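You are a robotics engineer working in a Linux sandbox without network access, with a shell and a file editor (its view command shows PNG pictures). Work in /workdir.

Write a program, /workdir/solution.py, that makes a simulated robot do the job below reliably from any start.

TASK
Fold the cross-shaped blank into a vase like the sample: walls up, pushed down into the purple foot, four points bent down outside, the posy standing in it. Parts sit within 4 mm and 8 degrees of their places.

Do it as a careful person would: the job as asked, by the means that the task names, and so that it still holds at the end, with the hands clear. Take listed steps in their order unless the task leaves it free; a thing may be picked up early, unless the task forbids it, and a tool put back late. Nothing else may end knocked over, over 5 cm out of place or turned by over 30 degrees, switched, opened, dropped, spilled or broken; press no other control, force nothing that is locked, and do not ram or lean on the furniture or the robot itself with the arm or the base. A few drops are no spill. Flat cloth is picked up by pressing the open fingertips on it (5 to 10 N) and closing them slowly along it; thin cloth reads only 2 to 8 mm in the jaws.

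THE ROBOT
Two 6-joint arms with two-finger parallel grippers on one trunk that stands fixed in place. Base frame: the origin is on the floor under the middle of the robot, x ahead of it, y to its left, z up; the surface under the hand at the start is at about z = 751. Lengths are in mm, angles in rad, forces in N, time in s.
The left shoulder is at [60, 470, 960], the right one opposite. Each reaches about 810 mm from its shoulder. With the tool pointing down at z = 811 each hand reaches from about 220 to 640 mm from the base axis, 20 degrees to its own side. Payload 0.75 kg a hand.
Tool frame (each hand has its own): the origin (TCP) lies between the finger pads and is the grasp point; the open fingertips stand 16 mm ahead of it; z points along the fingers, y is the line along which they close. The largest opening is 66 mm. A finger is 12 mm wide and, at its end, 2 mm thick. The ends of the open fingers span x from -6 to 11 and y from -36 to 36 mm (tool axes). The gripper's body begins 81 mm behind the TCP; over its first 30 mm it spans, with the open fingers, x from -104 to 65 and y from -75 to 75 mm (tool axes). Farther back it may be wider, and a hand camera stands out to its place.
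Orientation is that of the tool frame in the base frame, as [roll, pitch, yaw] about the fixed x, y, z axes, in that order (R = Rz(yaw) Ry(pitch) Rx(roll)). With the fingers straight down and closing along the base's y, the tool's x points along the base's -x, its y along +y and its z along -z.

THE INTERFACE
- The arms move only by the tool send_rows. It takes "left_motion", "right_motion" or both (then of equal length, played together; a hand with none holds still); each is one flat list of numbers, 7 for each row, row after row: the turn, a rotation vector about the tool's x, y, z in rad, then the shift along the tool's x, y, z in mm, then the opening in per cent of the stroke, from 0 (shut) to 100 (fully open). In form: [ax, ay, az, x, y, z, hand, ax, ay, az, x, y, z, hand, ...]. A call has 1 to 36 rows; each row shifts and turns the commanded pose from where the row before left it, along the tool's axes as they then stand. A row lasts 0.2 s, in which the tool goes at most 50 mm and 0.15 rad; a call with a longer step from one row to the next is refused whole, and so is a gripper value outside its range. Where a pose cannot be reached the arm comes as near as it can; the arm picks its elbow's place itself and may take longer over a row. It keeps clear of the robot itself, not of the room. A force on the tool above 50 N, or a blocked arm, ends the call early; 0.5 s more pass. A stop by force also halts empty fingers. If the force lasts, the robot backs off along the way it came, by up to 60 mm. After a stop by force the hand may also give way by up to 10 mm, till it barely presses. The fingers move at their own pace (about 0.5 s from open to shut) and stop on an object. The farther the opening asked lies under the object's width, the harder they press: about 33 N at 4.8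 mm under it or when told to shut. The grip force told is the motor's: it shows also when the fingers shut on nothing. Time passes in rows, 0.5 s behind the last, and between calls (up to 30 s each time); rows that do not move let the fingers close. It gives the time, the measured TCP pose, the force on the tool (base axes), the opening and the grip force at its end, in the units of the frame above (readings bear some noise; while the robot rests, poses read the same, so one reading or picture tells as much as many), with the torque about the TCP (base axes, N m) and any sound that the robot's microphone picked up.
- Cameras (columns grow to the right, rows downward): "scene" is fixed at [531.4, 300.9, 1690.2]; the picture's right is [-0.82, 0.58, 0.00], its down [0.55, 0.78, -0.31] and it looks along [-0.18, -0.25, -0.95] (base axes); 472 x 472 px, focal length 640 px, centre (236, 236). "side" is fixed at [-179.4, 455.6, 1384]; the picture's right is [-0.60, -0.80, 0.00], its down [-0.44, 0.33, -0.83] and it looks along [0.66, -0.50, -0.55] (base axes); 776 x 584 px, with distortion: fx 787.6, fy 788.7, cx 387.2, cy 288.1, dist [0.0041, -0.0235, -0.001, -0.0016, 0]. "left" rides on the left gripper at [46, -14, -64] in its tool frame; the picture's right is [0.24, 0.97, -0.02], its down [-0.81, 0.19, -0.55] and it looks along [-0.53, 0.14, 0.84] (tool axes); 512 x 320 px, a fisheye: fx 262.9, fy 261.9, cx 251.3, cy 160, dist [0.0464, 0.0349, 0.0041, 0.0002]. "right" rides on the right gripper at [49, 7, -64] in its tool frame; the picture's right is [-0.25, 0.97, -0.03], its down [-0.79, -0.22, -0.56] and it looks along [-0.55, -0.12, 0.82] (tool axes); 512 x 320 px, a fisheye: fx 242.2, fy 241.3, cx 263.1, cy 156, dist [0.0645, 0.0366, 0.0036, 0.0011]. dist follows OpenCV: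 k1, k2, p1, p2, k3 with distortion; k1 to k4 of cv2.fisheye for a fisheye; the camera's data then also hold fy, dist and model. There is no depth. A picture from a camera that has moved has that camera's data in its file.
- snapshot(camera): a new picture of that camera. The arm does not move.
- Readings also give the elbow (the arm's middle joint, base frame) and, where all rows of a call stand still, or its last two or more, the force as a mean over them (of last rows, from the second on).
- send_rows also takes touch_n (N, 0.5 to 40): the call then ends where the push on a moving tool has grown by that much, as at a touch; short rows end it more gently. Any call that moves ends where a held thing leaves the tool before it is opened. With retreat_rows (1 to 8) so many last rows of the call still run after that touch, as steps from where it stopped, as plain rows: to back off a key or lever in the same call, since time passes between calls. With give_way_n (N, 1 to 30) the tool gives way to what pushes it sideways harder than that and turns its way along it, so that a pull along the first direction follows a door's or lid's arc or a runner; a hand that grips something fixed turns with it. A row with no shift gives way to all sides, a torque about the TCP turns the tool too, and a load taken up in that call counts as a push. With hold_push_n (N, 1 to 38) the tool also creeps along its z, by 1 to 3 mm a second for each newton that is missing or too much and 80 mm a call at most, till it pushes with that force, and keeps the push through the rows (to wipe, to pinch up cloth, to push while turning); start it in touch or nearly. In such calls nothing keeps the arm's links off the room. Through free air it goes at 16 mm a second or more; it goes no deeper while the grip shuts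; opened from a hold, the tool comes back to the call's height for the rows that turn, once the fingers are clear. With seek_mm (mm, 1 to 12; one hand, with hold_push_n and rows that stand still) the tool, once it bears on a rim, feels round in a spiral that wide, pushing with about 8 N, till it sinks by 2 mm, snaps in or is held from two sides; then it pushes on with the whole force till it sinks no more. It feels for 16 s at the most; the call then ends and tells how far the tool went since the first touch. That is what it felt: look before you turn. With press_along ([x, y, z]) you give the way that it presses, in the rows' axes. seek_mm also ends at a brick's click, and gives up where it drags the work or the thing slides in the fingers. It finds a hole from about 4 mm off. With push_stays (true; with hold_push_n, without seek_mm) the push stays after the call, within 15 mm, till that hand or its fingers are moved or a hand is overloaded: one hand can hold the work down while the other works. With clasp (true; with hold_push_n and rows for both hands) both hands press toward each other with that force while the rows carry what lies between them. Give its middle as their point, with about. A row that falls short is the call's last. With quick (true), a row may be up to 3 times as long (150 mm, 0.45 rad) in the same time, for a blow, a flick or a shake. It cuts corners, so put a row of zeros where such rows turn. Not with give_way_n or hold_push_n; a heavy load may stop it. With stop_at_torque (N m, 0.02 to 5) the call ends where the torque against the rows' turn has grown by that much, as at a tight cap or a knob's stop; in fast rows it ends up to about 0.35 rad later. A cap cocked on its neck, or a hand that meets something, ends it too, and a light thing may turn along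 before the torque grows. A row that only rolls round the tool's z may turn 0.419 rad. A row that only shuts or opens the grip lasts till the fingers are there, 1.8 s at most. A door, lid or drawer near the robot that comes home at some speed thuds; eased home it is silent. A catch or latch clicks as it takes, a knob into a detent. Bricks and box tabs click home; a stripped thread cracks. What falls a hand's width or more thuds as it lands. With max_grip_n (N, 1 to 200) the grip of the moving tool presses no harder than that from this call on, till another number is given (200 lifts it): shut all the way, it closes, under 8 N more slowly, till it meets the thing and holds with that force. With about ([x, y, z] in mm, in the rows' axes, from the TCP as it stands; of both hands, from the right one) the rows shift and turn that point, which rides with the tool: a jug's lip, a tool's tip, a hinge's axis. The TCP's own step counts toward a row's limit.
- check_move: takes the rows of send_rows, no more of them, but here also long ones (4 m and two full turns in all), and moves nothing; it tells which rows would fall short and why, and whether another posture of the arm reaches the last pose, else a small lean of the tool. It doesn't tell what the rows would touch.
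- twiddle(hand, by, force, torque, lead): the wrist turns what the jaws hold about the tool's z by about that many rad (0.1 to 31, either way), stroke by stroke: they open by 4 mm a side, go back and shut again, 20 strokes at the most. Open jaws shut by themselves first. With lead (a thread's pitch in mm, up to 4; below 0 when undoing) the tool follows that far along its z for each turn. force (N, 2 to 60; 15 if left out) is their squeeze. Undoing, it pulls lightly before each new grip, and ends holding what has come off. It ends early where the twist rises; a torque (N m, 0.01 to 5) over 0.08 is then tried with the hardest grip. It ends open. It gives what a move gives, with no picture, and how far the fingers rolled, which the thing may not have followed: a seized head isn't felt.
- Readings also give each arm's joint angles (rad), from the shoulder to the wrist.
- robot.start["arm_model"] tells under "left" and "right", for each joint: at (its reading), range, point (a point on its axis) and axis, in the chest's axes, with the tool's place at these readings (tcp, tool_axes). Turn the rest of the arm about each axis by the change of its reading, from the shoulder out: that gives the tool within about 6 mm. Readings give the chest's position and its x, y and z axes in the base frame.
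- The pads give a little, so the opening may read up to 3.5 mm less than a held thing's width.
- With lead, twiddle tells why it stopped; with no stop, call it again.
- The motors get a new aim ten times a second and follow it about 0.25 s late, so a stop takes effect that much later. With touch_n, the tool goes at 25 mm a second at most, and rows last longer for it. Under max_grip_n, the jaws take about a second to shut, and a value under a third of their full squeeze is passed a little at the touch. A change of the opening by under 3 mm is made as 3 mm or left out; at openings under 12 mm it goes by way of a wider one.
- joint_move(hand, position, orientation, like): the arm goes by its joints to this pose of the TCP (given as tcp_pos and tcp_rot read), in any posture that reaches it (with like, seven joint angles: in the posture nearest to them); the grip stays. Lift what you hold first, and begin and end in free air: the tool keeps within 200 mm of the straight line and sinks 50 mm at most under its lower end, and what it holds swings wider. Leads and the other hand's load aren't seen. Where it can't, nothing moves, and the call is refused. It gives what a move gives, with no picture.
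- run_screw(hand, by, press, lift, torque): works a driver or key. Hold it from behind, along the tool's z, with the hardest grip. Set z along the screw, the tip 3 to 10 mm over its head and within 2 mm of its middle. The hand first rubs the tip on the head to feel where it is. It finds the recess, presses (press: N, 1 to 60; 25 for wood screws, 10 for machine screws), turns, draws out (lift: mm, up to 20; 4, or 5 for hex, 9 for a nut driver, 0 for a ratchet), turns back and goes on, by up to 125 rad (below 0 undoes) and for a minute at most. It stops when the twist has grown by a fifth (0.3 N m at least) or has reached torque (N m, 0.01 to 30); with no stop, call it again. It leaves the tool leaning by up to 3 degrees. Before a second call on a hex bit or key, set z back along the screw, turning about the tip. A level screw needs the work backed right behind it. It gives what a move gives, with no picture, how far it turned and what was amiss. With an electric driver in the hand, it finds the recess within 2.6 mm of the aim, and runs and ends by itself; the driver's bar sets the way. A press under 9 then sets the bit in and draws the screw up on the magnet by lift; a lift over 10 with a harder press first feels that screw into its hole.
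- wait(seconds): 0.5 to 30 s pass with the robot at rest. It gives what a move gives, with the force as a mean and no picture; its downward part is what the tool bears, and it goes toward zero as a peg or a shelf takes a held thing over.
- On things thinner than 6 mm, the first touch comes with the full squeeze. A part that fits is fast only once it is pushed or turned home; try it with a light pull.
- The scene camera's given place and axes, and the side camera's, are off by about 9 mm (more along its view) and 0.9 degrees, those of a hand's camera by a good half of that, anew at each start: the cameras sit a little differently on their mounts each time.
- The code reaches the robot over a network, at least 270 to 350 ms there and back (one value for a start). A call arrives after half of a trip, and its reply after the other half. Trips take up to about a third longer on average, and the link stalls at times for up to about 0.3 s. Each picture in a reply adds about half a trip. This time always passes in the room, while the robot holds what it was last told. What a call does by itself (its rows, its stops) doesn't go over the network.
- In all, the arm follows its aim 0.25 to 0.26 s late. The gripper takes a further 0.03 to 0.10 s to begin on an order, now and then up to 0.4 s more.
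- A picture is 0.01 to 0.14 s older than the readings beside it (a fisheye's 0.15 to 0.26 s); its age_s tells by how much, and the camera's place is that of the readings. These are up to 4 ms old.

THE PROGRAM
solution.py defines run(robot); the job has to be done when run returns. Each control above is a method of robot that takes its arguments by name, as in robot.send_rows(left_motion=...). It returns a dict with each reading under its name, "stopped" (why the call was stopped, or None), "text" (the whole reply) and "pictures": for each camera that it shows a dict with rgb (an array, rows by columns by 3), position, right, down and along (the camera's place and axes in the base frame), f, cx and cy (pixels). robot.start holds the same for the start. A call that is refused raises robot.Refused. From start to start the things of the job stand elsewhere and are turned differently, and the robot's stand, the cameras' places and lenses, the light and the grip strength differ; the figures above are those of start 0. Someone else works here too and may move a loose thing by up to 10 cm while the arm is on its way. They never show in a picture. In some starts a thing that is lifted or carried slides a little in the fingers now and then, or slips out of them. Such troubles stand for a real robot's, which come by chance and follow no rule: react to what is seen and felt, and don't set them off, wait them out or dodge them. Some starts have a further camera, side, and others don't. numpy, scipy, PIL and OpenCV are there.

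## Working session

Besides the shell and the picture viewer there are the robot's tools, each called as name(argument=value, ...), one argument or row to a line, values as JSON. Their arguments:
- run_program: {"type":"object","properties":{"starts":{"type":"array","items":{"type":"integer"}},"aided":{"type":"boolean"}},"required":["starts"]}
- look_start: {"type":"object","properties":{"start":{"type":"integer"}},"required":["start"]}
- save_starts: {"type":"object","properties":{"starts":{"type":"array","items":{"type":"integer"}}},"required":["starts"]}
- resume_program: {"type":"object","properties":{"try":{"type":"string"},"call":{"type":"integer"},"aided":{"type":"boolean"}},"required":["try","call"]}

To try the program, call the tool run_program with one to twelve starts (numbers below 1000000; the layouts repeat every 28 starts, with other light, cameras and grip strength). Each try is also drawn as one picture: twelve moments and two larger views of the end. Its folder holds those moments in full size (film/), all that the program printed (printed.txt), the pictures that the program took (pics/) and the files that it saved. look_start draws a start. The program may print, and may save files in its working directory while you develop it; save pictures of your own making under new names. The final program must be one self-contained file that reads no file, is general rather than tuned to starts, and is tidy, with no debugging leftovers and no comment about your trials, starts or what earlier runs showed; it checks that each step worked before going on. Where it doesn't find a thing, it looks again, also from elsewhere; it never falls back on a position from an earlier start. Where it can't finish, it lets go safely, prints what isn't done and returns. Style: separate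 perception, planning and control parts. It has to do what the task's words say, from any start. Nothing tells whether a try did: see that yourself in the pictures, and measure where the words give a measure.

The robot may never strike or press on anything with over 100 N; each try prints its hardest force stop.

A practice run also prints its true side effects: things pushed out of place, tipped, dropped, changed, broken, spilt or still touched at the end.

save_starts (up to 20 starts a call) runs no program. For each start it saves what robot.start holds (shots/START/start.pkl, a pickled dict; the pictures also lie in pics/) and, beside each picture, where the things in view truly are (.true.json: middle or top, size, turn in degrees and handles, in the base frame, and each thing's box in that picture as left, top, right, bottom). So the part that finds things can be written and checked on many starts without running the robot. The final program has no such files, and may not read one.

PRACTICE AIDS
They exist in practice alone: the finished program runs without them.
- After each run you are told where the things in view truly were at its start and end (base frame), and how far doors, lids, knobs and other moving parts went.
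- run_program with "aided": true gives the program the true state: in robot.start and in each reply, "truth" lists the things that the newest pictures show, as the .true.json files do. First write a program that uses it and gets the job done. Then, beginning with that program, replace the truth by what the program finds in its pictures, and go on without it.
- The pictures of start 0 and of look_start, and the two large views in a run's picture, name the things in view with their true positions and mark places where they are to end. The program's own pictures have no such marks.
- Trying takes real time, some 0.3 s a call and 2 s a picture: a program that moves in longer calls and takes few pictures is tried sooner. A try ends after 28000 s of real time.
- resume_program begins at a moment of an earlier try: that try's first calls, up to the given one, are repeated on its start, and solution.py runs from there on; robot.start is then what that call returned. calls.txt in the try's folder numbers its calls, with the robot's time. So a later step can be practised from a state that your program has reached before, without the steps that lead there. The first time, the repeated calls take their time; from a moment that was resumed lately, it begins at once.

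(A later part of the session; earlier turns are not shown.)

run_program(
  starts=[882000,896003,910004,924005,938006,952008,966013,980014,994015,882018,896019,910022],
  aided=true,
)

```text
start 882000: the program ran to its end; ended at 913 s after 369 calls; force stops 0; side effects: none; picture: runs/055_start882000/film.png
truly, at the start (base frame, mm): purple vase foot middle [425.0, -42.0, 777.0], turned 161.0 degrees; blossom vase blank middle [370.0, 131.0, 790.0], turned 99.0 degrees; paper posy middle [302.0, -39.0, 845.0], turned 68.0 degrees; blossom vase blank back wall middle [307.0, 121.0, 790.0], turned to -0.1 degrees (shut 90.0, open 0.0); sample vase middle [379.0, -271.0, 857.0], turned -96.0 degrees; blossom vase blank left wall middle [380.0, 69.0, 790.0], turned to -0.2 degrees (shut 90.0, open 0.0); blossom vase blank back point middle [260.0, 114.0, 789.0], turned to -0.0 degrees (shut -122.0, open 0.0); blossom vase blank right wall middle [360.0, 194.0, 789.0], turned to -0.2 degrees (shut 90.0, open 0.0); blossom vase blank front wall middle [432.0, 141.0, 790.0], turned to -0.1 degrees (shut 90.0, open 0.0); blossom vase blank left point middle [387.0, 22.0, 789.0], turned to -0.0 degrees (shut -122.0, open 0.0); blossom vase blank right point middle [352.0, 241.0, 789.0], turned to -0.0 degrees (shut -122.0, open 0.0); folding board middle [354.0, -21.0, 770.0], turned -96.0 degrees; blossom vase blank front point middle [479.0, 149.0, 790.0], turned to -0.0 degrees (shut -122.0, open 0.0); bone folder middle [520.0, -297.0, 754.0], turned 110.0 degrees; lilac blossom paper middle [607.0, -94.0, 753.0], its own corners [[651.0, -23.0, 751.0], [634.0, -172.0, 751.0], [634.0, -172.0, 751.0], [651.0, -23.0, 751.0]], 51% lying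 open; crumpled green paper ball middle [570.0, 259.0, 764.0], turned -43.0 degrees
truly, at the end (base frame, mm): purple vase foot middle [409.0, -76.0, 777.0], turned 176.0 degrees; blossom vase blank middle [410.0, -76.0, 764.0], turned -4.0 degrees; paper posy middle [414.0, -77.0, 850.0], turned 87.0 degrees; sample vase middle [379.0, -271.0, 857.0], turned -96.0 degrees; wooden plaque middle [446.0, -520.0, 753.0], turned -55.0 degrees; eraser middle [532.0, -489.0, 756.0], turned -75.0 degrees; wooden plaque middle [429.0, -704.0, 753.0], turned -107.0 degrees; bone folder middle [520.0, -297.0, 754.0], turned 110.0 degrees; blossom vase blank front point middle [407.0, -115.0, 835.0], turned to -107.4 degrees (shut -122.0, open 0.0)
truly, parts that move: blossom vase blank back wall turns from 90 (shut) to 0 (open) degrees: -0.1 at the start, -0.5 to 104.9 on the way, 88.6 at the end; blossom vase blank left wall turns from 90 (shut) to 0 (open) degrees: -0.2 at the start, -1.1 to 106.9 on the way, 87.5 at the end; blossom vase blank back point turns from -122 (shut) to 0 (open) degrees: -0 at the start, -178 to -0 on the way, -107.4 at the end; blossom vase blank right wall turns from 90 (shut) to 0 (open) degrees: -0.2 at the start, -0.8 to 108.8 on the way, 89.8 at the end; blossom vase blank front wall turns from 90 (shut) to 0 (open) degrees: -0.1 at the start, -0.3 to 105.8 on the way, 88.6 at the end; blossom vase blank left point turns from -122 (shut) to 0 (open) degrees: -0 at the start, -178 to -0 on the way, -107.5 at the end; blossom vase blank right point turns from -122 (shut) to 0 (open) degrees: -0 at the start, -178 to -0 on the way, -107.5 at the end; blossom vase blank front point turns from -122 (shut) to 0 (open) degrees: -0 at the start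, -178 to -0 on the way, -107.4 at the end
The vase is finished.

start 896003: the program ran to its end; ended at 1066 s after 442 calls; force stops 0; side effects: none; picture: runs/055_start896003/film.png
truly, at the start (base frame, mm): purple vase foot middle [432.0, -56.0, 767.0], turned -73.0 degrees; blossom vase blank middle [366.0, 97.0, 779.0], turned -101.0 degrees; paper posy middle [321.0, -115.0, 834.0], turned -176.0 degrees; blossom vase blank front wall middle [304.0, 109.0, 779.0], turned to -0.1 degrees (shut 90.0, open 0.0); blossom vase blank left wall middle [378.0, 159.0, 779.0], turned to -0.2 degrees (shut 90.0, open 0.0); blossom vase blank front point middle [257.0, 118.0, 779.0], turned to -0.0 degrees (shut -122.0, open 0.0); blossom vase blank right wall middle [354.0, 35.0, 779.0], turned to -0.2 degrees (shut 90.0, open 0.0); blossom vase blank back wall middle [428.0, 85.0, 779.0], turned to -0.1 degrees (shut 90.0, open 0.0); blossom vase blank left point middle [387.0, 206.0, 778.0], turned to -0.0 degrees (shut -122.0, open 0.0); blossom vase blank right point middle [345.0, -12.0, 778.0], turned to -0.0 degrees (shut -122.0, open 0.0); blossom vase blank back point middle [475.0, 76.0, 779.0], turned to -0.0 degrees (shut -122.0, open 0.0); folding board middle [356.0, -53.0, 759.0], turned -93.0 degrees; sample vase middle [396.0, -300.0, 846.0], turned -93.0 degrees; crumpled green paper ball middle [542.0, 159.0, 754.0], turned -103.0 degrees; red paper vase middle [657.0, 22.0, 762.0], turned -131.0 degrees; red origami paper middle [605.0, 339.0, 741.0], its own corners [[529.0, 414.0, 740.0], [530.0, 264.0, 744.0], [680.0, 264.0, 740.0], [679.0, 414.0, 744.0]], 100% lying open
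truly, at the end (base frame, mm): 
truly, parts that move: blossom vase blank front wall turns from 90 (shut) to 0 (open) degrees: -0.1 at the start, -0.8 to 106.5 on the way, 89.8 at the end; blossom vase blank left wall turns from 90 (shut) to 0 (open) degrees: -0.2 at the start, -0.4 to 104.8 on the way, 88.6 at the end; blossom vase blank front point turns from -122 (shut) to 0 (open) degrees: -0 at the start, -178 to -0 on the way, -107.3 at the end; blossom vase blank right wall turns from 90 (shut) to 0 (open) degrees: -0.2 at the start, -1.1 to 106 on the way, 88.6 at the end; blossom vase blank back wall turns from 90 (shut) to 0 (open) degrees: -0.1 at the start, -1 to 105.9 on the way, 87.5 at the end; blossom vase blank left point turns from -122 (shut) to 0 (open) degrees: -0 at the start, -178 to -0 on the way, -107.6 at the end; blossom vase blank right point turns from -122 (shut) to 0 (open) degrees: -0 at the start, -178 to -0 on the way, -107.3 at the end; blossom vase blank back point turns from -122 (shut) to 0 (open) degrees: -0 at the start, -178 to -0 on the way, -107.4 at the end
The vase is finished.

start 910004: the program ran to its end; ended at 1036 s after 384 calls; force stops 0; side effects: none; picture: runs/055_start910004/film.png
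truly, at the start (base frame, mm): purple vase foot middle [468.0, -91.0, 778.0], turned 127.0 degrees; blossom vase blank middle [386.0, 90.0, 790.0], turned 93.0 degrees; paper posy middle [322.0, -152.0, 846.0], turned -130.0 degrees; blossom vase blank back point middle [275.0, 85.0, 790.0], turned to -0.0 degrees (shut -122.0, open 0.0); blossom vase blank back wall middle [323.0, 87.0, 790.0], turned to -0.1 degrees (shut 90.0, open 0.0); sample vase middle [409.0, -308.0, 857.0], turned -94.0 degrees; blossom vase blank left wall middle [390.0, 28.0, 790.0], turned to -0.2 degrees (shut 90.0, open 0.0); blossom vase blank left point middle [392.0, -20.0, 790.0], turned to -0.0 degrees (shut -122.0, open 0.0); blossom vase blank right wall middle [383.0, 153.0, 790.0], turned to -0.2 degrees (shut 90.0, open 0.0); blossom vase blank front wall middle [449.0, 94.0, 790.0], turned to -0.1 degrees (shut 90.0, open 0.0); blossom vase blank right point middle [381.0, 201.0, 790.0], turned to -0.0 degrees (shut -122.0, open 0.0); folding board middle [373.0, -60.0, 771.0], turned -94.0 degrees; blossom vase blank front point middle [497.0, 96.0, 790.0], turned to -0.0 degrees (shut -122.0, open 0.0); crumpled green paper ball middle [554.0, 95.0, 765.0], turned -128.0 degrees; lilac blossom paper middle [635.0, -195.0, 753.0], its own corners [[673.0, -121.0, 752.0], [669.0, -271.0, 752.0], [669.0, -271.0, 752.0], [673.0, -121.0, 752.0]], 51% lying open
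truly, at the end (base frame, mm): purple vase foot middle [430.0, -90.0, 778.0], turned 112.0 degrees; blossom vase blank middle [430.0, -90.0, 764.0], turned 22.0 degrees; paper posy middle [297.0, -184.0, 846.0], turned -139.0 degrees; sample vase middle [409.0, -307.0, 857.0], turned -94.0 degrees; wooden plaque middle [495.0, -628.0, 754.0], turned -141.0 degrees; bone folder middle [605.0, -483.0, 755.0], turned -34.0 degrees; blossom vase blank front point middle [443.0, -123.0, 847.0], turned to -38.7 degrees (shut -122.0, open 0.0); blossom vase blank left point middle [402.0, -102.0, 849.0], turned to -22.8 degrees (shut -122.0, open 0.0); green origami paper middle [602.0, 471.0, 752.0], its own corners [[536.0, 554.0, 755.0], [519.0, 405.0, 752.0], [668.0, 388.0, 755.0], [685.0, 537.0, 752.0]], 100% lying open
truly, parts that move: blossom vase blank back point turns from -122 (shut) to 0 (open) degrees: -0 at the start, -1 to -0 on the way, -1 at the end; blossom vase blank back wall turns from 90 (shut) to 0 (open) degrees: -0.1 at the start, -0.5 to 104.7 on the way, 88.5 at the end; blossom vase blank left wall turns from 90 (shut) to 0 (open) degrees: -0.2 at the start, -1 to 103.7 on the way, 89.8 at the end; blossom vase blank left point turns from -122 (shut) to 0 (open) degrees: -0 at the start, -26.8 to -0 on the way, -22.8 at the end; blossom vase blank right wall turns from 90 (shut) to 0 (open) degrees: -0.2 at the start, -0.8 to 104.3 on the way, 87.4 at the end; blossom vase blank front wall turns from 90 (shut) to 0 (open) degrees: -0.1 at the start, -0.4 to 105.2 on the way, 88.7 at the end; blossom vase blank right point turns from -122 (shut) to 0 (open) degrees: -0 at the start, -29.2 to -0 on the way, -26.4 at the end; blossom vase blank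 front point turns from -122 (shut) to 0 (open) degrees: -0 at the start, -38.7 to -0 on the way, -38.7 at the end
Setback: the blank was not found.
Setback: the blank was not found.
Setback: the blank was not found.
Setback: the blank was not found.
Setback: the blank was not found.
Not done: blank set in the foot; blank pushed down; four points bent down; posy standing in the vase.

start 924005: the program ran to its end; ended at 946 s after 384 calls; force stops 0; side effects: none; picture: runs/055_start924005/film.png
truly, at the start (base frame, mm): purple vase foot middle [467.0, -23.0, 766.0], turned 79.0 degrees; blossom vase blank middle [384.0, 112.0, 779.0], turned -96.0 degrees; paper posy middle [317.0, -177.0, 834.0], turned -1.0 degrees; sample vase middle [409.0, -282.0, 846.0], turned -94.0 degrees; blossom vase blank front wall middle [321.0, 118.0, 779.0], turned to -0.1 degrees (shut 90.0, open 0.0); blossom vase blank front point middle [274.0, 123.0, 778.0], turned to -0.0 degrees (shut -122.0, open 0.0); blossom vase blank right wall middle [378.0, 49.0, 778.0], turned to -0.2 degrees (shut 90.0, open 0.0); blossom vase blank left wall middle [390.0, 175.0, 778.0], turned to -0.2 degrees (shut 90.0, open 0.0); blossom vase blank back wall middle [447.0, 106.0, 779.0], turned to -0.1 degrees (shut 90.0, open 0.0); blossom vase blank right point middle [373.0, 2.0, 778.0], turned to -0.0 degrees (shut -122.0, open 0.0); blossom vase blank left point middle [395.0, 223.0, 778.0], turned to -0.0 degrees (shut -122.0, open 0.0); blossom vase blank back point middle [495.0, 101.0, 778.0], turned to -0.0 degrees (shut -122.0, open 0.0); folding board middle [374.0, -34.0, 759.0], turned -94.0 degrees; crumpled green paper ball middle [581.0,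 159.0, 752.0], turned -47.0 degrees; bone folder middle [592.0, -375.0, 743.0], turned 34.0 degrees; lilac blossom paper middle [649.0, -124.0, 742.0], its own corners [[686.0, -49.0, 740.0], [684.0, -199.0, 740.0], [684.0, -199.0, 740.0], [686.0, -49.0, 740.0]], 51% lying open
truly, at the end (base frame, mm): purple vase foot middle [416.0, -70.0, 766.0], turned 94.0 degrees; blossom vase blank middle [416.0, -70.0, 753.0], turned -176.0 degrees; paper posy middle [418.0, -75.0, 839.0], turned 6.0 degrees; sample vase middle [409.0, -282.0, 846.0], turned -94.0 degrees; wooden plaque middle [502.0, -560.0, 742.0], turned -52.0 degrees
truly, parts that move: blossom vase blank front wall turns from 90 (shut) to 0 (open) degrees: -0.1 at the start, -0.8 to 103 on the way, 88 at the end; blossom vase blank front point turns from -122 (shut) to 0 (open) degrees: -0 at the start, -178 to 0.7 on the way, -107.3 at the end; blossom vase blank right wall turns from 90 (shut) to 0 (open) degrees: -0.2 at the start, -1.4 to 104.4 on the way, 88 at the end; blossom vase blank left wall turns from 90 (shut) to 0 (open) degrees: -0.2 at the start, -0.9 to 104.4 on the way, 89.3 at the end; blossom vase blank back wall turns from 90 (shut) to 0 (open) degrees: -0.1 at the start, -0.8 to 101.8 on the way, 89.3 at the end; blossom vase blank right point turns from -122 (shut) to 0 (open) degrees: -0 at the start, -178 to -0 on the way, -107.5 at the end; blossom vase blank left point turns from -122 (shut) to 0 (open) degrees: -0 at the start, -178 to -0 on the way, -107.4 at the end; blossom vase blank back point turns from -122 (shut) to 0 (open) degrees: -0 at the start, -178 to -0 on the way, -107.4 at the end
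The vase is finished.

start 938006: the program ran to its end; ended at 908 s after 360 calls; force stops 0; side effects: none; picture: runs/055_start938006/film.png
truly, at the start (base frame, mm): purple vase foot middle [326.0, -40.0, 775.0], turned 44.0 degrees; blossom vase blank middle [331.0, 143.0, 787.0], turned -85.0 degrees; paper posy middle [284.0, -140.0, 843.0], turned 105.0 degrees; blossom vase blank right wall middle [336.0, 81.0, 787.0], turned to -0.2 degrees (shut 90.0, open 0.0); blossom vase blank front wall middle [268.0, 138.0, 787.0], turned to -0.1 degrees (shut 90.0, open 0.0); blossom vase blank right point middle [340.0, 33.0, 787.0], turned to -0.0 degrees (shut -122.0, open 0.0); blossom vase blank front point middle [220.0, 134.0, 787.0], turned to -0.0 degrees (shut -122.0, open 0.0); sample vase middle [374.0, -256.0, 854.0], turned -91.0 degrees; blossom vase blank back wall middle [393.0, 149.0, 787.0], turned to -0.1 degrees (shut 90.0, open 0.0); blossom vase blank left wall middle [325.0, 206.0, 787.0], turned to -0.2 degrees (shut 90.0, open 0.0); folding board middle [325.0, -10.0, 768.0], turned -91.0 degrees; blossom vase blank back point middle [441.0, 153.0, 787.0], turned to -0.0 degrees (shut -122.0, open 0.0); blossom vase blank left point middle [321.0, 254.0, 787.0], turned to -0.0 degrees (shut -122.0, open 0.0); crumpled green paper ball middle [511.0, 173.0, 761.0], turned -88.0 degrees; cotton swab middle [603.0, 50.0, 785.0], turned 14.0 degrees; cotton swab middle [606.0, 44.0, 786.0], turned -67.0 degrees
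truly, at the end (base frame, mm): purple vase foot middle [333.0, 28.0, 775.0], turned 60.0 degrees; blossom vase blank middle [333.0, 28.0, 761.0], turned -30.0 degrees; paper posy middle [339.0, 26.0, 848.0], turned 67.0 degrees; sample vase middle [374.0, -256.0, 854.0], turned -91.0 degrees; wooden plaque middle [486.0, -505.0, 751.0], turned -131.0 degrees; bone folder middle [506.0, -395.0, 752.0], turned 2.0 degrees; wooden plaque middle [434.0, -673.0, 751.0], turned -118.0 degrees; red origami paper middle [571.0, 369.0, 749.0], its own corners [[496.0, 444.0, 749.0], [497.0, 294.0, 752.0], [647.0, 295.0, 749.0], [645.0, 445.0, 752.0]], 100% lying open
truly, parts that move: blossom vase blank right wall turns from 90 (shut) to 0 (open) degrees: -0.2 at the start, -0.5 to 102.8 on the way, 88.2 at the end; blossom vase blank front wall turns from 90 (shut) to 0 (open) degrees: -0.1 at the start, -1 to 102.3 on the way, 88.8 at the end; blossom vase blank right point turns from -122 (shut) to 0 (open) degrees: -0 at the start, -178 to -0 on the way, -107.4 at the end; blossom vase blank front point turns from -122 (shut) to 0 (open) degrees: -0 at the start, -178 to -0 on the way, -107.4 at the end; blossom vase blank back wall turns from 90 (shut) to 0 (open) degrees: -0.1 at the start, -0.4 to 104.1 on the way, 88.4 at the end; blossom vase blank left wall turns from 90 (shut) to 0 (open) degrees: -0.2 at the start, -0.6 to 104.5 on the way, 89.1 at the end; blossom vase blank back point turns from -122 (shut) to 0 (open) degrees: -0 at the start, -178 to -0 on the way, -107.4 at the end; blossom vase blank left point turns from -122 (shut) to 0 (open) degrees: -0 at the start, -178 to -0 on the way, -107.5 at the end
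The vase is finished.

start 952008: the program ran to its end; ended at 1023 s after 428 calls; force stops 0; side effects: none; picture: runs/055_start952008/film.png
truly, at the start (base frame, mm): purple vase foot middle [480.0, -32.0, 774.0], turned 43.0 degrees; blossom vase blank middle [408.0, 168.0, 786.0], turned -82.0 degrees; paper posy middle [344.0, -146.0, 841.0], turned -139.0 degrees; sample vase middle [426.0, -232.0, 853.0], turned -94.0 degrees; blossom vase blank front wall middle [345.0, 160.0, 786.0], turned to -0.1 degrees (shut 90.0, open 0.0); blossom vase blank front point middle [298.0, 153.0, 786.0], turned to -0.0 degrees (shut -122.0, open 0.0); blossom vase blank right wall middle [416.0, 106.0, 786.0], turned to -0.2 degrees (shut 90.0, open 0.0); blossom vase blank right point middle [423.0, 58.0, 785.0], turned to -0.0 degrees (shut -122.0, open 0.0); blossom vase blank left wall middle [399.0, 231.0, 786.0], turned to -0.2 degrees (shut 90.0, open 0.0); blossom vase blank back wall middle [470.0, 177.0, 786.0], turned to -0.1 degrees (shut 90.0, open 0.0); blossom vase blank left point middle [393.0, 278.0, 785.0], turned to -0.0 degrees (shut -122.0, open 0.0); folding board middle [392.0, 16.0, 766.0], turned -94.0 degrees; blossom vase blank back point middle [518.0, 183.0, 786.0], turned to -0.0 degrees (shut -122.0, open 0.0); bone folder middle [524.0, -373.0, 750.0], turned -33.0 degrees; crumpled green paper ball middle [585.0, 256.0, 761.0], turned -106.0 degrees; lilac blossom paper middle [646.0, -64.0, 749.0], its own corners [[687.0, 8.0, 747.0], [677.0, -142.0, 747.0], [677.0, -142.0, 748.0], [687.0, 8.0, 748.0]], 51% lying open
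truly, at the end (base frame, mm): purple vase foot middle [371.0, 43.0, 774.0], turned 65.0 degrees; blossom vase blank middle [371.0, 43.0, 760.0], turned 155.0 degrees; paper posy middle [367.0, 46.0, 846.0], turned -114.0 degrees; wooden plaque middle [487.0, -497.0, 749.0], turned -69.0 degrees; sample vase middle [427.0, -240.0, 853.0], turned -94.0 degrees; wooden plaque middle [468.0, -630.0, 749.0], turned -100.0 degrees; bone folder middle [524.0, -373.0, 750.0], turned -33.0 degrees
truly, parts that move: blossom vase blank front wall turns from 90 (shut) to 0 (open) degrees: -0.1 at the start, -0.5 to 103.2 on the way, 88.3 at the end; blossom vase blank front point turns from -122 (shut) to 0 (open) degrees: -0 at the start, -178 to 0.2 on the way, -107.4 at the end; blossom vase blank right wall turns from 90 (shut) to 0 (open) degrees: -0.2 at the start, -0.6 to 103.6 on the way, 87.3 at the end; blossom vase blank right point turns from -122 (shut) to 0 (open) degrees: -0 at the start, -178 to -0 on the way, -107.5 at the end; blossom vase blank left wall turns from 90 (shut) to 0 (open) degrees: -0.2 at the start, -1.5 to 107.1 on the way, 90 at the end; blossom vase blank back wall turns from 90 (shut) to 0 (open) degrees: -0.1 at the start, -0.1 to 104.7 on the way, 88.9 at the end; blossom vase blank left point turns from -122 (shut) to 0 (open) degrees: -0 at the start, -178 to -0 on the way, -107.5 at the end; blossom vase blank back point turns from -122 (shut) to 0 (open) degrees: -0 at the start, -178 to -0 on the way, -107.4 at the end
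Setback: the right arm stopped (stopped in row 12 (right hand): the held thing left the tool; the commanded pose is now the measured one).
Setback: something was moved.
The vase is finished.

start 966013: the program ran to its end; ended at 916 s after 363 calls; force stops 0; side effects: none; picture: runs/055_start966013/film.png
truly, at the start (base frame, mm): purple vase foot middle [442.0, -109.0, 782.0], turned 119.0 degrees; blossom vase blank middle [351.0, 134.0, 794.0], turned 75.0 degrees; paper posy middle [310.0, -167.0, 849.0], turned -104.0 degrees; blossom vase blank left wall middle [334.0, 73.0, 794.0], turned to -0.1 degrees (shut 90.0, open 0.0); blossom vase blank left point middle [322.0, 27.0, 794.0], turned to -0.0 degrees (shut -122.0, open 0.0); blossom vase blank front wall middle [412.0, 117.0, 794.0], turned to -0.1 degrees (shut 90.0, open 0.0); blossom vase blank back wall middle [290.0, 151.0, 794.0], turned to -0.1 degrees (shut 90.0, open 0.0); blossom vase blank front point middle [458.0, 105.0, 794.0], turned to -0.0 degrees (shut -122.0, open 0.0); blossom vase blank right wall middle [368.0, 195.0, 794.0], turned to -0.2 degrees (shut 90.0, open 0.0); folding board middle [347.0, -21.0, 774.0], turned -91.0 degrees; blossom vase blank back point middle [244.0, 164.0, 794.0], turned to -0.0 degrees (shut -122.0, open 0.0); sample vase middle [396.0, -267.0, 861.0], turned -91.0 degrees; blossom vase blank right point middle [381.0, 241.0, 794.0], turned to -0.0 degrees (shut -122.0, open 0.0); cotton swab middle [609.0, 26.0, 797.0], turned -65.0 degrees; cotton swab middle [609.0, 31.0, 793.0], turned -91.0 degrees; cotton swab middle [610.0, 27.0, 793.0], turned -18.0 degrees
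truly, at the end (base frame, mm): purple vase foot middle [306.0, 2.0, 782.0], turned 108.0 degrees; blossom vase blank middle [306.0, 1.0, 768.0], turned -162.0 degrees; paper posy middle [298.0, 1.0, 854.0], turned -83.0 degrees; sample vase middle [396.0, -267.0, 861.0], turned -91.0 degrees; wooden plaque middle [485.0, -532.0, 757.0], turned -29.0 degrees; bone folder middle [547.0, -331.0, 759.0], turned 41.0 degrees; red origami paper middle [561.0, 364.0, 756.0], its own corners [[482.0, 435.0, 755.0], [490.0, 285.0, 759.0], [639.0, 292.0, 755.0], [632.0, 442.0, 759.0]], 100% lying open; crumpled green paper ball middle [508.0, 256.0, 769.0], turned -132.0 degrees; green origami paper middle [570.0, 569.0, 756.0], its own corners [[504.0, 651.0, 759.0], [487.0, 502.0, 755.0], [636.0, 486.0, 759.0], [653.0, 635.0, 755.0]], 100% lying open; eraser middle [590.0, -506.0, 761.0], turned -48.0 degrees
truly, parts that move: blossom vase blank left wall turns from 90 (shut) to 0 (open) degrees: -0.1 at the start, -0.6 to 101.1 on the way, 88 at the end; blossom vase blank left point turns from -122 (shut) to 0 (open) degrees: -0 at the start, -178 to -0 on the way, -107.5 at the end; blossom vase blank front wall turns from 90 (shut) to 0 (open) degrees: -0.1 at the start, -0.5 to 103.1 on the way, 88.2 at the end; blossom vase blank back wall turns from 90 (shut) to 0 (open) degrees: -0.1 at the start, -0.5 to 102.5 on the way, 89.1 at the end; blossom vase blank front point turns from -122 (shut) to 0 (open) degrees: -0 at the start, -178 to 0.1 on the way, -107.3 at the end; blossom vase blank right wall turns from 90 (shut) to 0 (open) degrees: -0.2 at the start, -0.8 to 102.5 on the way, 89.2 at the end; blossom vase blank back point turns from -122 (shut) to 0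 (open) degrees: -0 at the start, -178 to -0 on the way, -107.4 at the end; blossom vase blank right point turns from -122 (shut) to 0 (open) degrees: -0 at the start, -178 to -0 on the way, -107.4 at the end
The vase is finished.

start 980014: the program ran to its end; ended at 970 s after 394 calls; force stops 0; side effects: none; picture: runs/055_start980014/film.png
truly, at the start (base frame, mm): purple vase foot middle [437.0, -58.0, 769.0], turned 11.0 degrees; blossom vase blank middle [361.0, 149.0, 781.0], turned -83.0 degrees; paper posy middle [332.0, -140.0, 836.0], turned -138.0 degrees; sample vase middle [411.0, -244.0, 848.0], turned -91.0 degrees; blossom vase blank front point middle [250.0, 136.0, 781.0], turned to -0.0 degrees (shut -122.0, open 0.0); blossom vase blank front wall middle [298.0, 142.0, 781.0], turned to -0.1 degrees (shut 90.0, open 0.0); bone folder middle [555.0, -298.0, 745.0], turned 22.0 degrees; blossom vase blank right wall middle [368.0, 86.0, 781.0], turned to -0.2 degrees (shut 90.0, open 0.0); blossom vase blank right point middle [374.0, 39.0, 780.0], turned to -0.0 degrees (shut -122.0, open 0.0); blossom vase blank left wall middle [353.0, 212.0, 781.0], turned to -0.2 degrees (shut 90.0, open 0.0); wooden plaque middle [516.0, -429.0, 744.0], turned -69.0 degrees; blossom vase blank back wall middle [423.0, 156.0, 781.0], turned to -0.1 degrees (shut 90.0, open 0.0); eraser middle [596.0, -374.0, 748.0], turned -24.0 degrees; folding board middle [362.0, 2.0, 761.0], turned -91.0 degrees; blossom vase blank left point middle [348.0, 259.0, 781.0], turned to -0.0 degrees (shut -122.0, open 0.0); blossom vase blank back point middle [471.0, 162.0, 781.0], turned to -0.0 degrees (shut -122.0, open 0.0)
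truly, at the end (base frame, mm): purple vase foot middle [405.0, -63.0, 769.0], turned 3.0 degrees; blossom vase blank middle [405.0, -63.0, 755.0], turned 3.0 degrees; paper posy middle [407.0, -57.0, 841.0], turned -180.0 degrees; sample vase middle [411.0, -244.0, 848.0], turned -91.0 degrees; wooden plaque middle [516.0, -429.0, 744.0], turned -69.0 degrees; wooden plaque middle [483.0, -600.0, 744.0], turned -106.0 degrees; red origami paper middle [591.0, 434.0, 743.0], its own corners [[514.0, 507.0, 742.0], [518.0, 357.0, 746.0], [668.0, 362.0, 742.0], [664.0, 512.0, 746.0]], 100% lying open
truly, parts that move: blossom vase blank front point turns from -122 (shut) to 0 (open) degrees: -0 at the start, -178 to -0 on the way, -107.4 at the end; blossom vase blank front wall turns from 90 (shut) to 0 (open) degrees: -0.1 at the start, -0.6 to 103.9 on the way, 88.4 at the end; blossom vase blank right wall turns from 90 (shut) to 0 (open) degrees: -0.2 at the start, -0.2 to 104 on the way, 88.7 at the end; blossom vase blank right point turns from -122 (shut) to 0 (open) degrees: -0 at the start, -178 to -0 on the way, -107.4 at the end; blossom vase blank left wall turns from 90 (shut) to 0 (open) degrees: -0.2 at the start, -1.2 to 104.3 on the way, 88.5 at the end; blossom vase blank back wall turns from 90 (shut) to 0 (open) degrees: -0.1 at the start, -0.2 to 105.3 on the way, 88.8 at the end; blossom vase blank left point turns from -122 (shut) to 0 (open) degrees: -0 at the start, -178 to -0 on the way, -107.5 at the end; blossom vase blank back point turns from -122 (shut) to 0 (open) degrees: -0 at the start, -178 to -0 on the way, -107.3 at the end
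The vase is finished.

start 994015: the program ran to its end; ended at 938 s after 378 calls; force stops 0; side effects: none; picture: runs/055_start994015/film.png
truly, at the start (base frame, mm): purple vase foot middle [440.0, -58.0, 781.0], turned -92.0 degrees; blossom vase blank middle [419.0, 126.0, 793.0], turned -84.0 degrees; paper posy middle [349.0, -157.0, 848.0], turned -155.0 degrees; blossom vase blank front wall middle [356.0, 119.0, 793.0], turned to -0.1 degrees (shut 90.0, open 0.0); blossom vase blank front point middle [309.0, 114.0, 793.0], turned to -0.0 degrees (shut -122.0, open 0.0); blossom vase blank right wall middle [426.0, 64.0, 793.0], turned to -0.2 degrees (shut 90.0, open 0.0); blossom vase blank left wall middle [412.0, 189.0, 793.0], turned to -0.2 degrees (shut 90.0, open 0.0); blossom vase blank right point middle [431.0, 16.0, 793.0], turned to -0.0 degrees (shut -122.0, open 0.0); blossom vase blank back wall middle [482.0, 133.0, 793.0], turned to -0.1 degrees (shut 90.0, open 0.0); blossom vase blank left point middle [407.0, 237.0, 793.0], turned to -0.0 degrees (shut -122.0, open 0.0); folding board middle [401.0, -19.0, 773.0], turned -96.0 degrees; sample vase middle [429.0, -268.0, 860.0], turned -96.0 degrees; blossom vase blank back point middle [529.0, 139.0, 793.0], turned to -0.0 degrees (shut -122.0, open 0.0); crumpled green paper ball middle [602.0, 202.0, 767.0], turned -66.0 degrees; cotton swab middle [657.0, 78.0, 790.0], turned -114.0 degrees; cotton swab middle [660.0, 77.0, 790.0], turned 4.0 degrees
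truly, at the end (base frame, mm): purple vase foot middle [365.0, -49.0, 781.0], turned -83.0 degrees; blossom vase blank middle [365.0, -49.0, 767.0], turned -173.0 degrees; paper posy middle [366.0, -43.0, 853.0], turned -172.0 degrees; sample vase middle [429.0, -268.0, 860.0], turned -96.0 degrees; wooden plaque middle [583.0, -475.0, 756.0], turned -142.0 degrees
truly, parts that move: blossom vase blank front wall turns from 90 (shut) to 0 (open) degrees: -0.1 at the start, -0.6 to 103.2 on the way, 88.6 at the end; blossom vase blank front point turns from -122 (shut) to 0 (open) degrees: -0 at the start, -178 to 0.2 on the way, -107.3 at the end; blossom vase blank right wall turns from 90 (shut) to 0 (open) degrees: -0.2 at the start, -0.7 to 103.1 on the way, 88.7 at the end; blossom vase blank left wall turns from 90 (shut) to 0 (open) degrees: -0.2 at the start, -1.2 to 105.4 on the way, 88.6 at the end; blossom vase blank right point turns from -122 (shut) to 0 (open) degrees: -0 at the start, -178 to -0 on the way, -107.5 at the end; blossom vase blank back wall turns from 90 (shut) to 0 (open) degrees: -0.1 at the start, -0.1 to 102.4 on the way, 88.6 at the end; blossom vase blank left point turns from -122 (shut) to 0 (open) degrees: -0 at the start, -178 to -0 on the way, -107.4 at the end; blossom vase blank back point turns from -122 (shut) to 0 (open) degrees: -0 at the start, -178 to -0 on the way, -107.4 at the end
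The vase is finished.

start 882018: the program ran to its end; ended at 940 s after 384 calls; force stops 0; side effects: none; picture: runs/055_start882018/film.png
truly, at the start (base frame, mm): purple vase foot middle [441.0, -20.0, 772.0], turned -157.0 degrees; blossom vase blank middle [369.0, 124.0, 784.0], turned 104.0 degrees; paper posy middle [314.0, -185.0, 840.0], turned -111.0 degrees; sample vase middle [400.0, -273.0, 851.0], turned -92.0 degrees; blossom vase blank back wall middle [308.0, 109.0, 784.0], turned to -0.1 degrees (shut 90.0, open 0.0); blossom vase blank left wall middle [384.0, 63.0, 784.0], turned to -0.2 degrees (shut 90.0, open 0.0); blossom vase blank back point middle [262.0, 97.0, 784.0], turned to -0.0 degrees (shut -122.0, open 0.0); blossom vase blank right wall middle [354.0, 185.0, 784.0], turned to -0.2 degrees (shut 90.0, open 0.0); blossom vase blank left point middle [396.0, 16.0, 784.0], turned to -0.0 degrees (shut -122.0, open 0.0); blossom vase blank front wall middle [431.0, 139.0, 784.0], turned to -0.1 degrees (shut 90.0, open 0.0); blossom vase blank right point middle [343.0, 232.0, 784.0], turned to -0.0 degrees (shut -122.0, open 0.0); blossom vase blank front point middle [477.0, 150.0, 784.0], turned to -0.0 degrees (shut -122.0, open 0.0); folding board middle [358.0, -26.0, 765.0], turned -92.0 degrees; crumpled green paper ball middle [521.0, 175.0, 760.0], turned -126.0 degrees; bone folder middle [557.0, -352.0, 749.0], turned 19.0 degrees; lilac blossom paper middle [635.0, -96.0, 747.0], its own corners [[669.0, -21.0, 746.0], [673.0, -171.0, 746.0], [673.0, -171.0, 746.0], [669.0, -21.0, 746.0]], 51% lying open
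truly, at the end (base frame, mm): purple vase foot middle [401.0, -58.0, 772.0], turned -173.0 degrees; blossom vase blank middle [400.0, -58.0, 758.0], turned 7.0 degrees; paper posy middle [394.0, -58.0, 845.0], turned -88.0 degrees; sample vase middle [400.0, -273.0, 851.0], turned -92.0 degrees; wooden plaque middle [550.0, -518.0, 748.0], turned -82.0 degrees; bone folder middle [557.0, -352.0, 749.0], turned 19.0 degrees; green origami paper middle [569.0, 567.0, 746.0], its own corners [[499.0, 647.0, 749.0], [490.0, 497.0, 746.0], [639.0, 488.0, 750.0], [649.0, 637.0, 746.0]], 100% lying open
truly, parts that move: blossom vase blank back wall turns from 90 (shut) to 0 (open) degrees: -0.1 at the start, -0.7 to 107.5 on the way, 89.2 at the end; blossom vase blank left wall turns from 90 (shut) to 0 (open) degrees: -0.2 at the start, -1.4 to 104.3 on the way, 89 at the end; blossom vase blank back point turns from -122 (shut) to 0 (open) degrees: -0 at the start, -178 to -0 on the way, -107.4 at the end; blossom vase blank right wall turns from 90 (shut) to 0 (open) degrees: -0.2 at the start, -0.6 to 104.4 on the way, 88.3 at the end; blossom vase blank left point turns from -122 (shut) to 0 (open) degrees: -0 at the start, -178 to 0.9 on the way, -107.5 at the end; blossom vase blank front wall turns from 90 (shut) to 0 (open) degrees: -0.1 at the start, -0.7 to 106 on the way, 88.1 at the end; blossom vase blank right point turns from -122 (shut) to 0 (open) degrees: -0 at the start, -178 to -0 on the way, -107.5 at the end; blossom vase blank front point turns from -122 (shut) to 0 (open) degrees: -0 at the start, -178 to -0 on the way, -107.4 at the end
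The vase is finished.

start 896019: the program ran to its end; ended at 911 s after 382 calls; force stops 0; side effects: none; picture: runs/055_start896019/film.png
truly, at the start (base frame, mm): purple vase foot middle [496.0, -31.0, 771.0], turned -62.0 degrees; blossom vase blank middle [381.0, 140.0, 783.0], turned 87.0 degrees; paper posy middle [348.0, -129.0, 839.0], turned -71.0 degrees; blossom vase blank back wall middle [318.0, 144.0, 783.0], turned to -0.1 degrees (shut 90.0, open 0.0); blossom vase blank back point middle [270.0, 147.0, 783.0], turned to -0.0 degrees (shut -122.0, open 0.0); blossom vase blank right wall middle [384.0, 203.0, 783.0], turned to -0.2 degrees (shut 90.0, open 0.0); blossom vase blank left wall middle [377.0, 77.0, 783.0], turned to -0.2 degrees (shut 90.0, open 0.0); blossom vase blank front wall middle [444.0, 137.0, 783.0], turned to -0.1 degrees (shut 90.0, open 0.0); blossom vase blank right point middle [387.0, 251.0, 783.0], turned to -0.0 degrees (shut -122.0, open 0.0); blossom vase blank left point middle [374.0, 30.0, 783.0], turned to -0.0 degrees (shut -122.0, open 0.0); blossom vase blank front point middle [492.0, 134.0, 783.0], turned to -0.0 degrees (shut -122.0, open 0.0); folding board middle [395.0, -11.0, 764.0], turned -85.0 degrees; sample vase middle [467.0, -251.0, 850.0], turned -85.0 degrees; crumpled green paper ball middle [544.0, 142.0, 758.0], turned -39.0 degrees; cotton swab middle [657.0, 89.0, 780.0], turned -128.0 degrees; cotton swab middle [659.0, 88.0, 780.0], turned -9.0 degrees
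truly, at the end (base frame, mm): purple vase foot middle [375.0, -50.0, 771.0], turned -78.0 degrees; blossom vase blank middle [375.0, -50.0, 757.0], turned -168.0 degrees; paper posy middle [370.0, -50.0, 844.0], turned -81.0 degrees; sample vase middle [467.0, -251.0, 850.0], turned -85.0 degrees; wooden plaque middle [578.0, -513.0, 747.0], turned -115.0 degrees; green origami paper middle [586.0, 553.0, 745.0], its own corners [[513.0, 629.0, 748.0], [510.0, 479.0, 745.0], [660.0, 476.0, 748.0], [663.0, 626.0, 745.0]], 100% lying open
truly, parts that move: blossom vase blank back wall turns from 90 (shut) to 0 (open) degrees: -0.1 at the start, -0.6 to 105.7 on the way, 88.2 at the end; blossom vase blank back point turns from -122 (shut) to 0 (open) degrees: -0 at the start, -178 to -0 on the way, -107.4 at the end; blossom vase blank right wall turns from 90 (shut) to 0 (open) degrees: -0.2 at the start, -0.6 to 106.1 on the way, 89.1 at the end; blossom vase blank left wall turns from 90 (shut) to 0 (open) degrees: -0.2 at the start, -1.5 to 107.2 on the way, 88.2 at the end; blossom vase blank front wall turns from 90 (shut) to 0 (open) degrees: -0.1 at the start, -0.3 to 107.7 on the way, 89.1 at the end; blossom vase blank right point turns from -122 (shut) to 0 (open) degrees: -0 at the start, -178 to 0.1 on the way, -107.5 at the end; blossom vase blank left point turns from -122 (shut) to 0 (open) degrees: -0 at the start, -178 to -0 on the way, -107.4 at the end; blossom vase blank front point turns from -122 (shut) to 0 (open) degrees: -0 at the start, -178 to -0 on the way, -107.4 at the end
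The vase is finished.

start 910022: the program ran to its end; ended at 966 s after 402 calls; force stops 0; side effects: none; picture: runs/055_start910022/film.png
truly, at the start (base frame, mm): purple vase foot middle [424.0, -72.0, 783.0], turned -177.0 degrees; blossom vase blank middle [394.0, 211.0, 795.0], turned 78.0 degrees; paper posy middle [398.0, -202.0, 851.0], turned 17.0 degrees; blossom vase blank left point middle [372.0, 103.0, 795.0], turned to -0.0 degrees (shut -122.0, open 0.0); blossom vase blank left wall middle [381.0, 150.0, 795.0], turned to -0.1 degrees (shut 90.0, open 0.0); blossom vase blank back wall middle [332.0, 224.0, 795.0], turned to -0.1 degrees (shut 90.0, open 0.0); blossom vase blank back point middle [285.0, 234.0, 795.0], turned to -0.0 degrees (shut -122.0, open 0.0); sample vase middle [502.0, -176.0, 862.0], turned -81.0 degrees; folding board middle [414.0, 58.0, 776.0], turned -81.0 degrees; blossom vase blank front wall middle [456.0, 199.0, 795.0], turned to -0.1 degrees (shut 90.0, open 0.0); blossom vase blank right wall middle [407.0, 273.0, 795.0], turned to -0.2 degrees (shut 90.0, open 0.0); blossom vase blank front point middle [503.0, 189.0, 795.0], turned to -0.0 degrees (shut -122.0, open 0.0); blossom vase blank right point middle [417.0, 320.0, 795.0], turned to -0.0 degrees (shut -122.0, open 0.0); crumpled green paper ball middle [541.0, 275.0, 770.0], turned -69.0 degrees
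truly, at the end (base frame, mm): purple vase foot middle [418.0, 74.0, 783.0], turned 174.0 degrees; blossom vase blank middle [418.0, 74.0, 769.0], turned 174.0 degrees; paper posy middle [425.0, 75.0, 856.0], turned 88.0 degrees; red origami paper middle [580.0, 494.0, 757.0], its own corners [[492.0, 553.0, 757.0], [521.0, 406.0, 760.0], [668.0, 434.0, 757.0], [640.0, 581.0, 760.0]], 100% lying open; crumpled green paper ball middle [541.0, 275.0, 770.0], turned -69.0 degrees; blossom vase blank front point middle [422.0, 113.0, 840.0], turned to -107.4 degrees (shut -122.0, open 0.0)
truly, parts that move: blossom vase blank left point turns from -122 (shut) to 0 (open) degrees: -0 at the start, -178 to -0 on the way, -107.4 at the end; blossom vase blank left wall turns from 90 (shut) to 0 (open) degrees: -0.1 at the start, -0.6 to 100.9 on the way, 88.9 at the end; blossom vase blank back wall turns from 90 (shut) to 0 (open) degrees: -0.1 at the start, -1.1 to 99.1 on the way, 88.7 at the end; blossom vase blank back point turns from -122 (shut) to 0 (open) degrees: -0 at the start, -178 to -0 on the way, -107.3 at the end; blossom vase blank front wall turns from 90 (shut) to 0 (open) degrees: -0.1 at the start, -0.6 to 101.1 on the way, 88.5 at the end; blossom vase blank right wall turns from 90 (shut) to 0 (open) degrees: -0.2 at the start, -0.2 to 100.2 on the way, 88.3 at the end; blossom vase blank front point turns from -122 (shut) to 0 (open) degrees: -0 at the start, -178 to -0 on the way, -107.4 at the end; blossom vase blank right point turns from -122 (shut) to 0 (open) degrees: -0 at the start, -178 to -0 on the way, -107.5 at the end
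Setback: something was moved.
The vase is finished.
```

```bash
cd /workdir && grep -v "CAL\|refit" runs/055_start910004/notes.txt | tail -28 | cut -c1-170; echo; for s in 896003 952008 910022; do echo $s; grep "SETBACK\|MOVED\|END" runs/055_start$s/notes.txt | cut -c1-140; grep " AT " runs/055_start$s/notes.txt | awk '{printf "%s%s ",$1,$4}'; echo; done
```

```text
[210] #16 loc 1.00 foot [430.5, -91.9, 760.1] y-158 t0.1 ERR [-4.5, 0.1, 0.6] y-0 T0
[210] #17 loc 0.88 blank [432.6, -95.7, 793.4] y-68 t7.2 b[59, 62, 59, 59, 1, 4, 2, 3] ERR [-4.4, -0.7, -0.6] y-0 T7 B[59, 61, 60, 59, 0, 0, 0, 0]
[215] AT right Press [46, 38, 58, 0, 84, -66]
[232] sunk [0.1, 0.8, 22.8]
[235] shut 0.0 25.1
[239] rides False
[247] #18 loc 0.98 foot [425.2, -90.8, 760.1] y-158 t0.0 ERR [-4.8, -0.8, 0.6] y0 T0
[247] #19 LOST 0.36 blank [427.3, -94.5, 793.4] y-68 t7.2 b[59, 62, 59, 59, 1, 4, 2, 3] ERR [-2.7, -4.5, 29.4] y0 T0 B[89, 87, 88, 90, 39, 26, 1, 23]
[264] #20 LOST 0.37 blank [427.3, -94.5, 793.4] y-68 t7.2 b[59, 62, 59, 59, 1, 4, 2, 3] ERR [-2.7, -4.5, 29.4] y0 T0 B[89, 87, 88, 90, 39, 26, 1, 23]
[264] SETBACK the blank was not found
[266] MOVED blank [427.3, -94.5, 793.4] y-68 t7.2 b[59, 62, 59, 59, 1, 4, 2, 3] ERR [-2.7, -4.5, 29.4] y0 T0 B[89, 87, 88, 90, 39, 26, 1, 23]
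[266] #21 loc 0.58 blank [398.2, -108.3, 789.3] y18 t60.2 b[100, 68, 69, 104, 131, 24, 19, 128] ERR [-31.8, -18.3, 25.3] y-4 T0 B[87, 88, 90, 89, 26, 1, 23, 39]
[273] #22 LOST 0.33 blank [398.2, -108.3, 789.3] y18 t60.2 b[100, 68, 69, 104, 131, 24, 19, 128] ERR [-31.8, -18.3, 25.3] y-4 T0 B[87, 88, 90, 89, 26, 1, 23, 39]
[294] #23 LOST 0.43 blank [398.2, -108.3, 789.3] y18 t60.2 b[100, 68, 69, 104, 131, 24, 19, 128] ERR [-31.8, -18.3, 25.3] y-4 T0 B[87, 88, 90, 89, 26, 1, 23, 39]
[294] SETBACK the blank was not found
[303] #24 LOST 0.30 blank [398.2, -108.3, 789.3] y18 t60.2 b[100, 68, 69, 104, 131, 24, 19, 128] ERR [-31.8, -18.3, 25.3] y-4 T0 B[87, 88, 90, 89, 26, 1, 23, 39]
[320] #25 LOST 0.29 blank [398.2, -108.3, 789.3] y18 t60.2 b[100, 68, 69, 104, 131, 24, 19, 128] ERR [-31.8, -18.3, 25.3] y-4 T0 B[87, 88, 90, 89, 26, 1, 23, 39]
[320] SETBACK the blank was not found
[329] #26 LOST 0.38 blank [398.2, -108.3, 789.3] y18 t60.2 b[100, 68, 69, 104, 131, 24, 19, 128] ERR [-31.8, -18.3, 25.3] y-4 T0 B[87, 88, 90, 89, 26, 1, 23, 39]
[350] #27 LOST 0.44 blank [398.2, -108.3, 789.3] y18 t60.2 b[100, 68, 69, 104, 131, 24, 19, 128] ERR [-31.8, -18.3, 25.3] y-4 T0 B[87, 88, 90, 89, 26, 1, 23, 39]
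[350] SETBACK the blank was not found
[359] #28 LOST 0.36 blank [398.2, -108.3, 789.3] y18 t60.2 b[100, 68, 69, 104, 131, 24, 19, 128] ERR [-31.8, -18.3, 25.3] y-4 T0 B[87, 88, 90, 89, 26, 1, 23, 39]
[377] #29 LOST 0.32 blank [398.2, -108.3, 789.3] y18 t60.2 b[100, 68, 69, 104, 131, 24, 19, 128] ERR [-31.8, -18.3, 25.3] y-4 T0 B[87, 88, 90, 89, 26, 1, 23, 39]
[377] SETBACK the blank was not found
[381] MOVED blank [398.2, -108.3, 789.3] y18 t60.2 b[100, 68, 69, 104, 131, 24, 19, 128] ERR [-31.8, -18.3, 25.3] y-4 T0 B[87, 88, 90, 89, 26, 1, 23, 39]
[381] #30 loc 0.51 blank [424.9, -86.9, 789.3] y-44 t12.9 b[96, 88, 95, 95, 122, 129, 17, -2] ERR [-5.1, 3.1, 25.3] y24 T0 B[89, 87, 88, 90, 39, 26, 1, 23]
[382] cpu 131
[384] END | blank [430, -90, 764] y22 t0 |  foot [430, -90, 778] y112 t0 |  posy [297, -184, 846] y-139 t0 | wall 88.7 87.4 88.5 89.8 | point -38.7 -26.4 -1.0 -22.8

896003
[442] END | blank [415, -78, 753] y178 t0 |  foot [415, -79, 767] y-92 t0 |  posy [416, -73, 839] y-179 t0 | wall 89.8 88.6 87.5 88.6 | poin
[47]Carry [74]Carry [105]Fold [128]Fold [152]Fold [173]Fold [194]Carry [222]Press [265]Press [300]Bend [323]Bend [346]Bend [366]Bend [384]Bend [405]Carry 
952008
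[149] SETBACK the right arm stopped (stopped in row 12 (right hand): the held thing left the tool; the commanded pose is now the measured on
[153] MOVED foot [482.7, -25.6, 756.0] y-136 t0.8 ERR [60.9, -29.7, 0.5] y-6 T0
[169] MOVED posy [352.6, -146.3, 755.9] y-140 t0.1 ERR [5.5, 7.1, 0.9] y-1 T0
[169] SETBACK something was moved
[428] END | blank [371, 43, 760] y155 t0 |  foot [371, 43, 774] y65 t0 |  posy [367, 46, 846] y-114 t0 | wall 88.3 87.3 88.9 90.0 | point -1
[49]Fold [73]Fold [94]Fold [117]Fold [144]Carry [185]Carry [217]Carry [251]Carry [278]Press [311]Bend [333]Bend [357]Bend [375]Bend [396]Carry 
910022
[143] MOVED foot [425.7, -68.2, 764.0] y-176 t0.1 ERR [-51.3, -58.1, -0.5] y1 T0
[143] MOVED foot [425.7, -68.2, 764.0] y-176 t0.1 ERR [-51.3, -58.1, -0.5] y1 T0
[143] SETBACK something was moved
[402] END | blank [418, 74, 769] y174 t0 |  foot [418, 74, 783] y174 t0 |  posy [425, 75, 856] y88 t0 | wall 88.5 88.3 88.7 88.9 | point -10
[51]Fold [74]Fold [95]Fold [116]Fold [159]Carry [189]Carry [224]Carry [251]Press [288]Bend [309]Bend [329]Bend [350]Bend [370]Carry 
```

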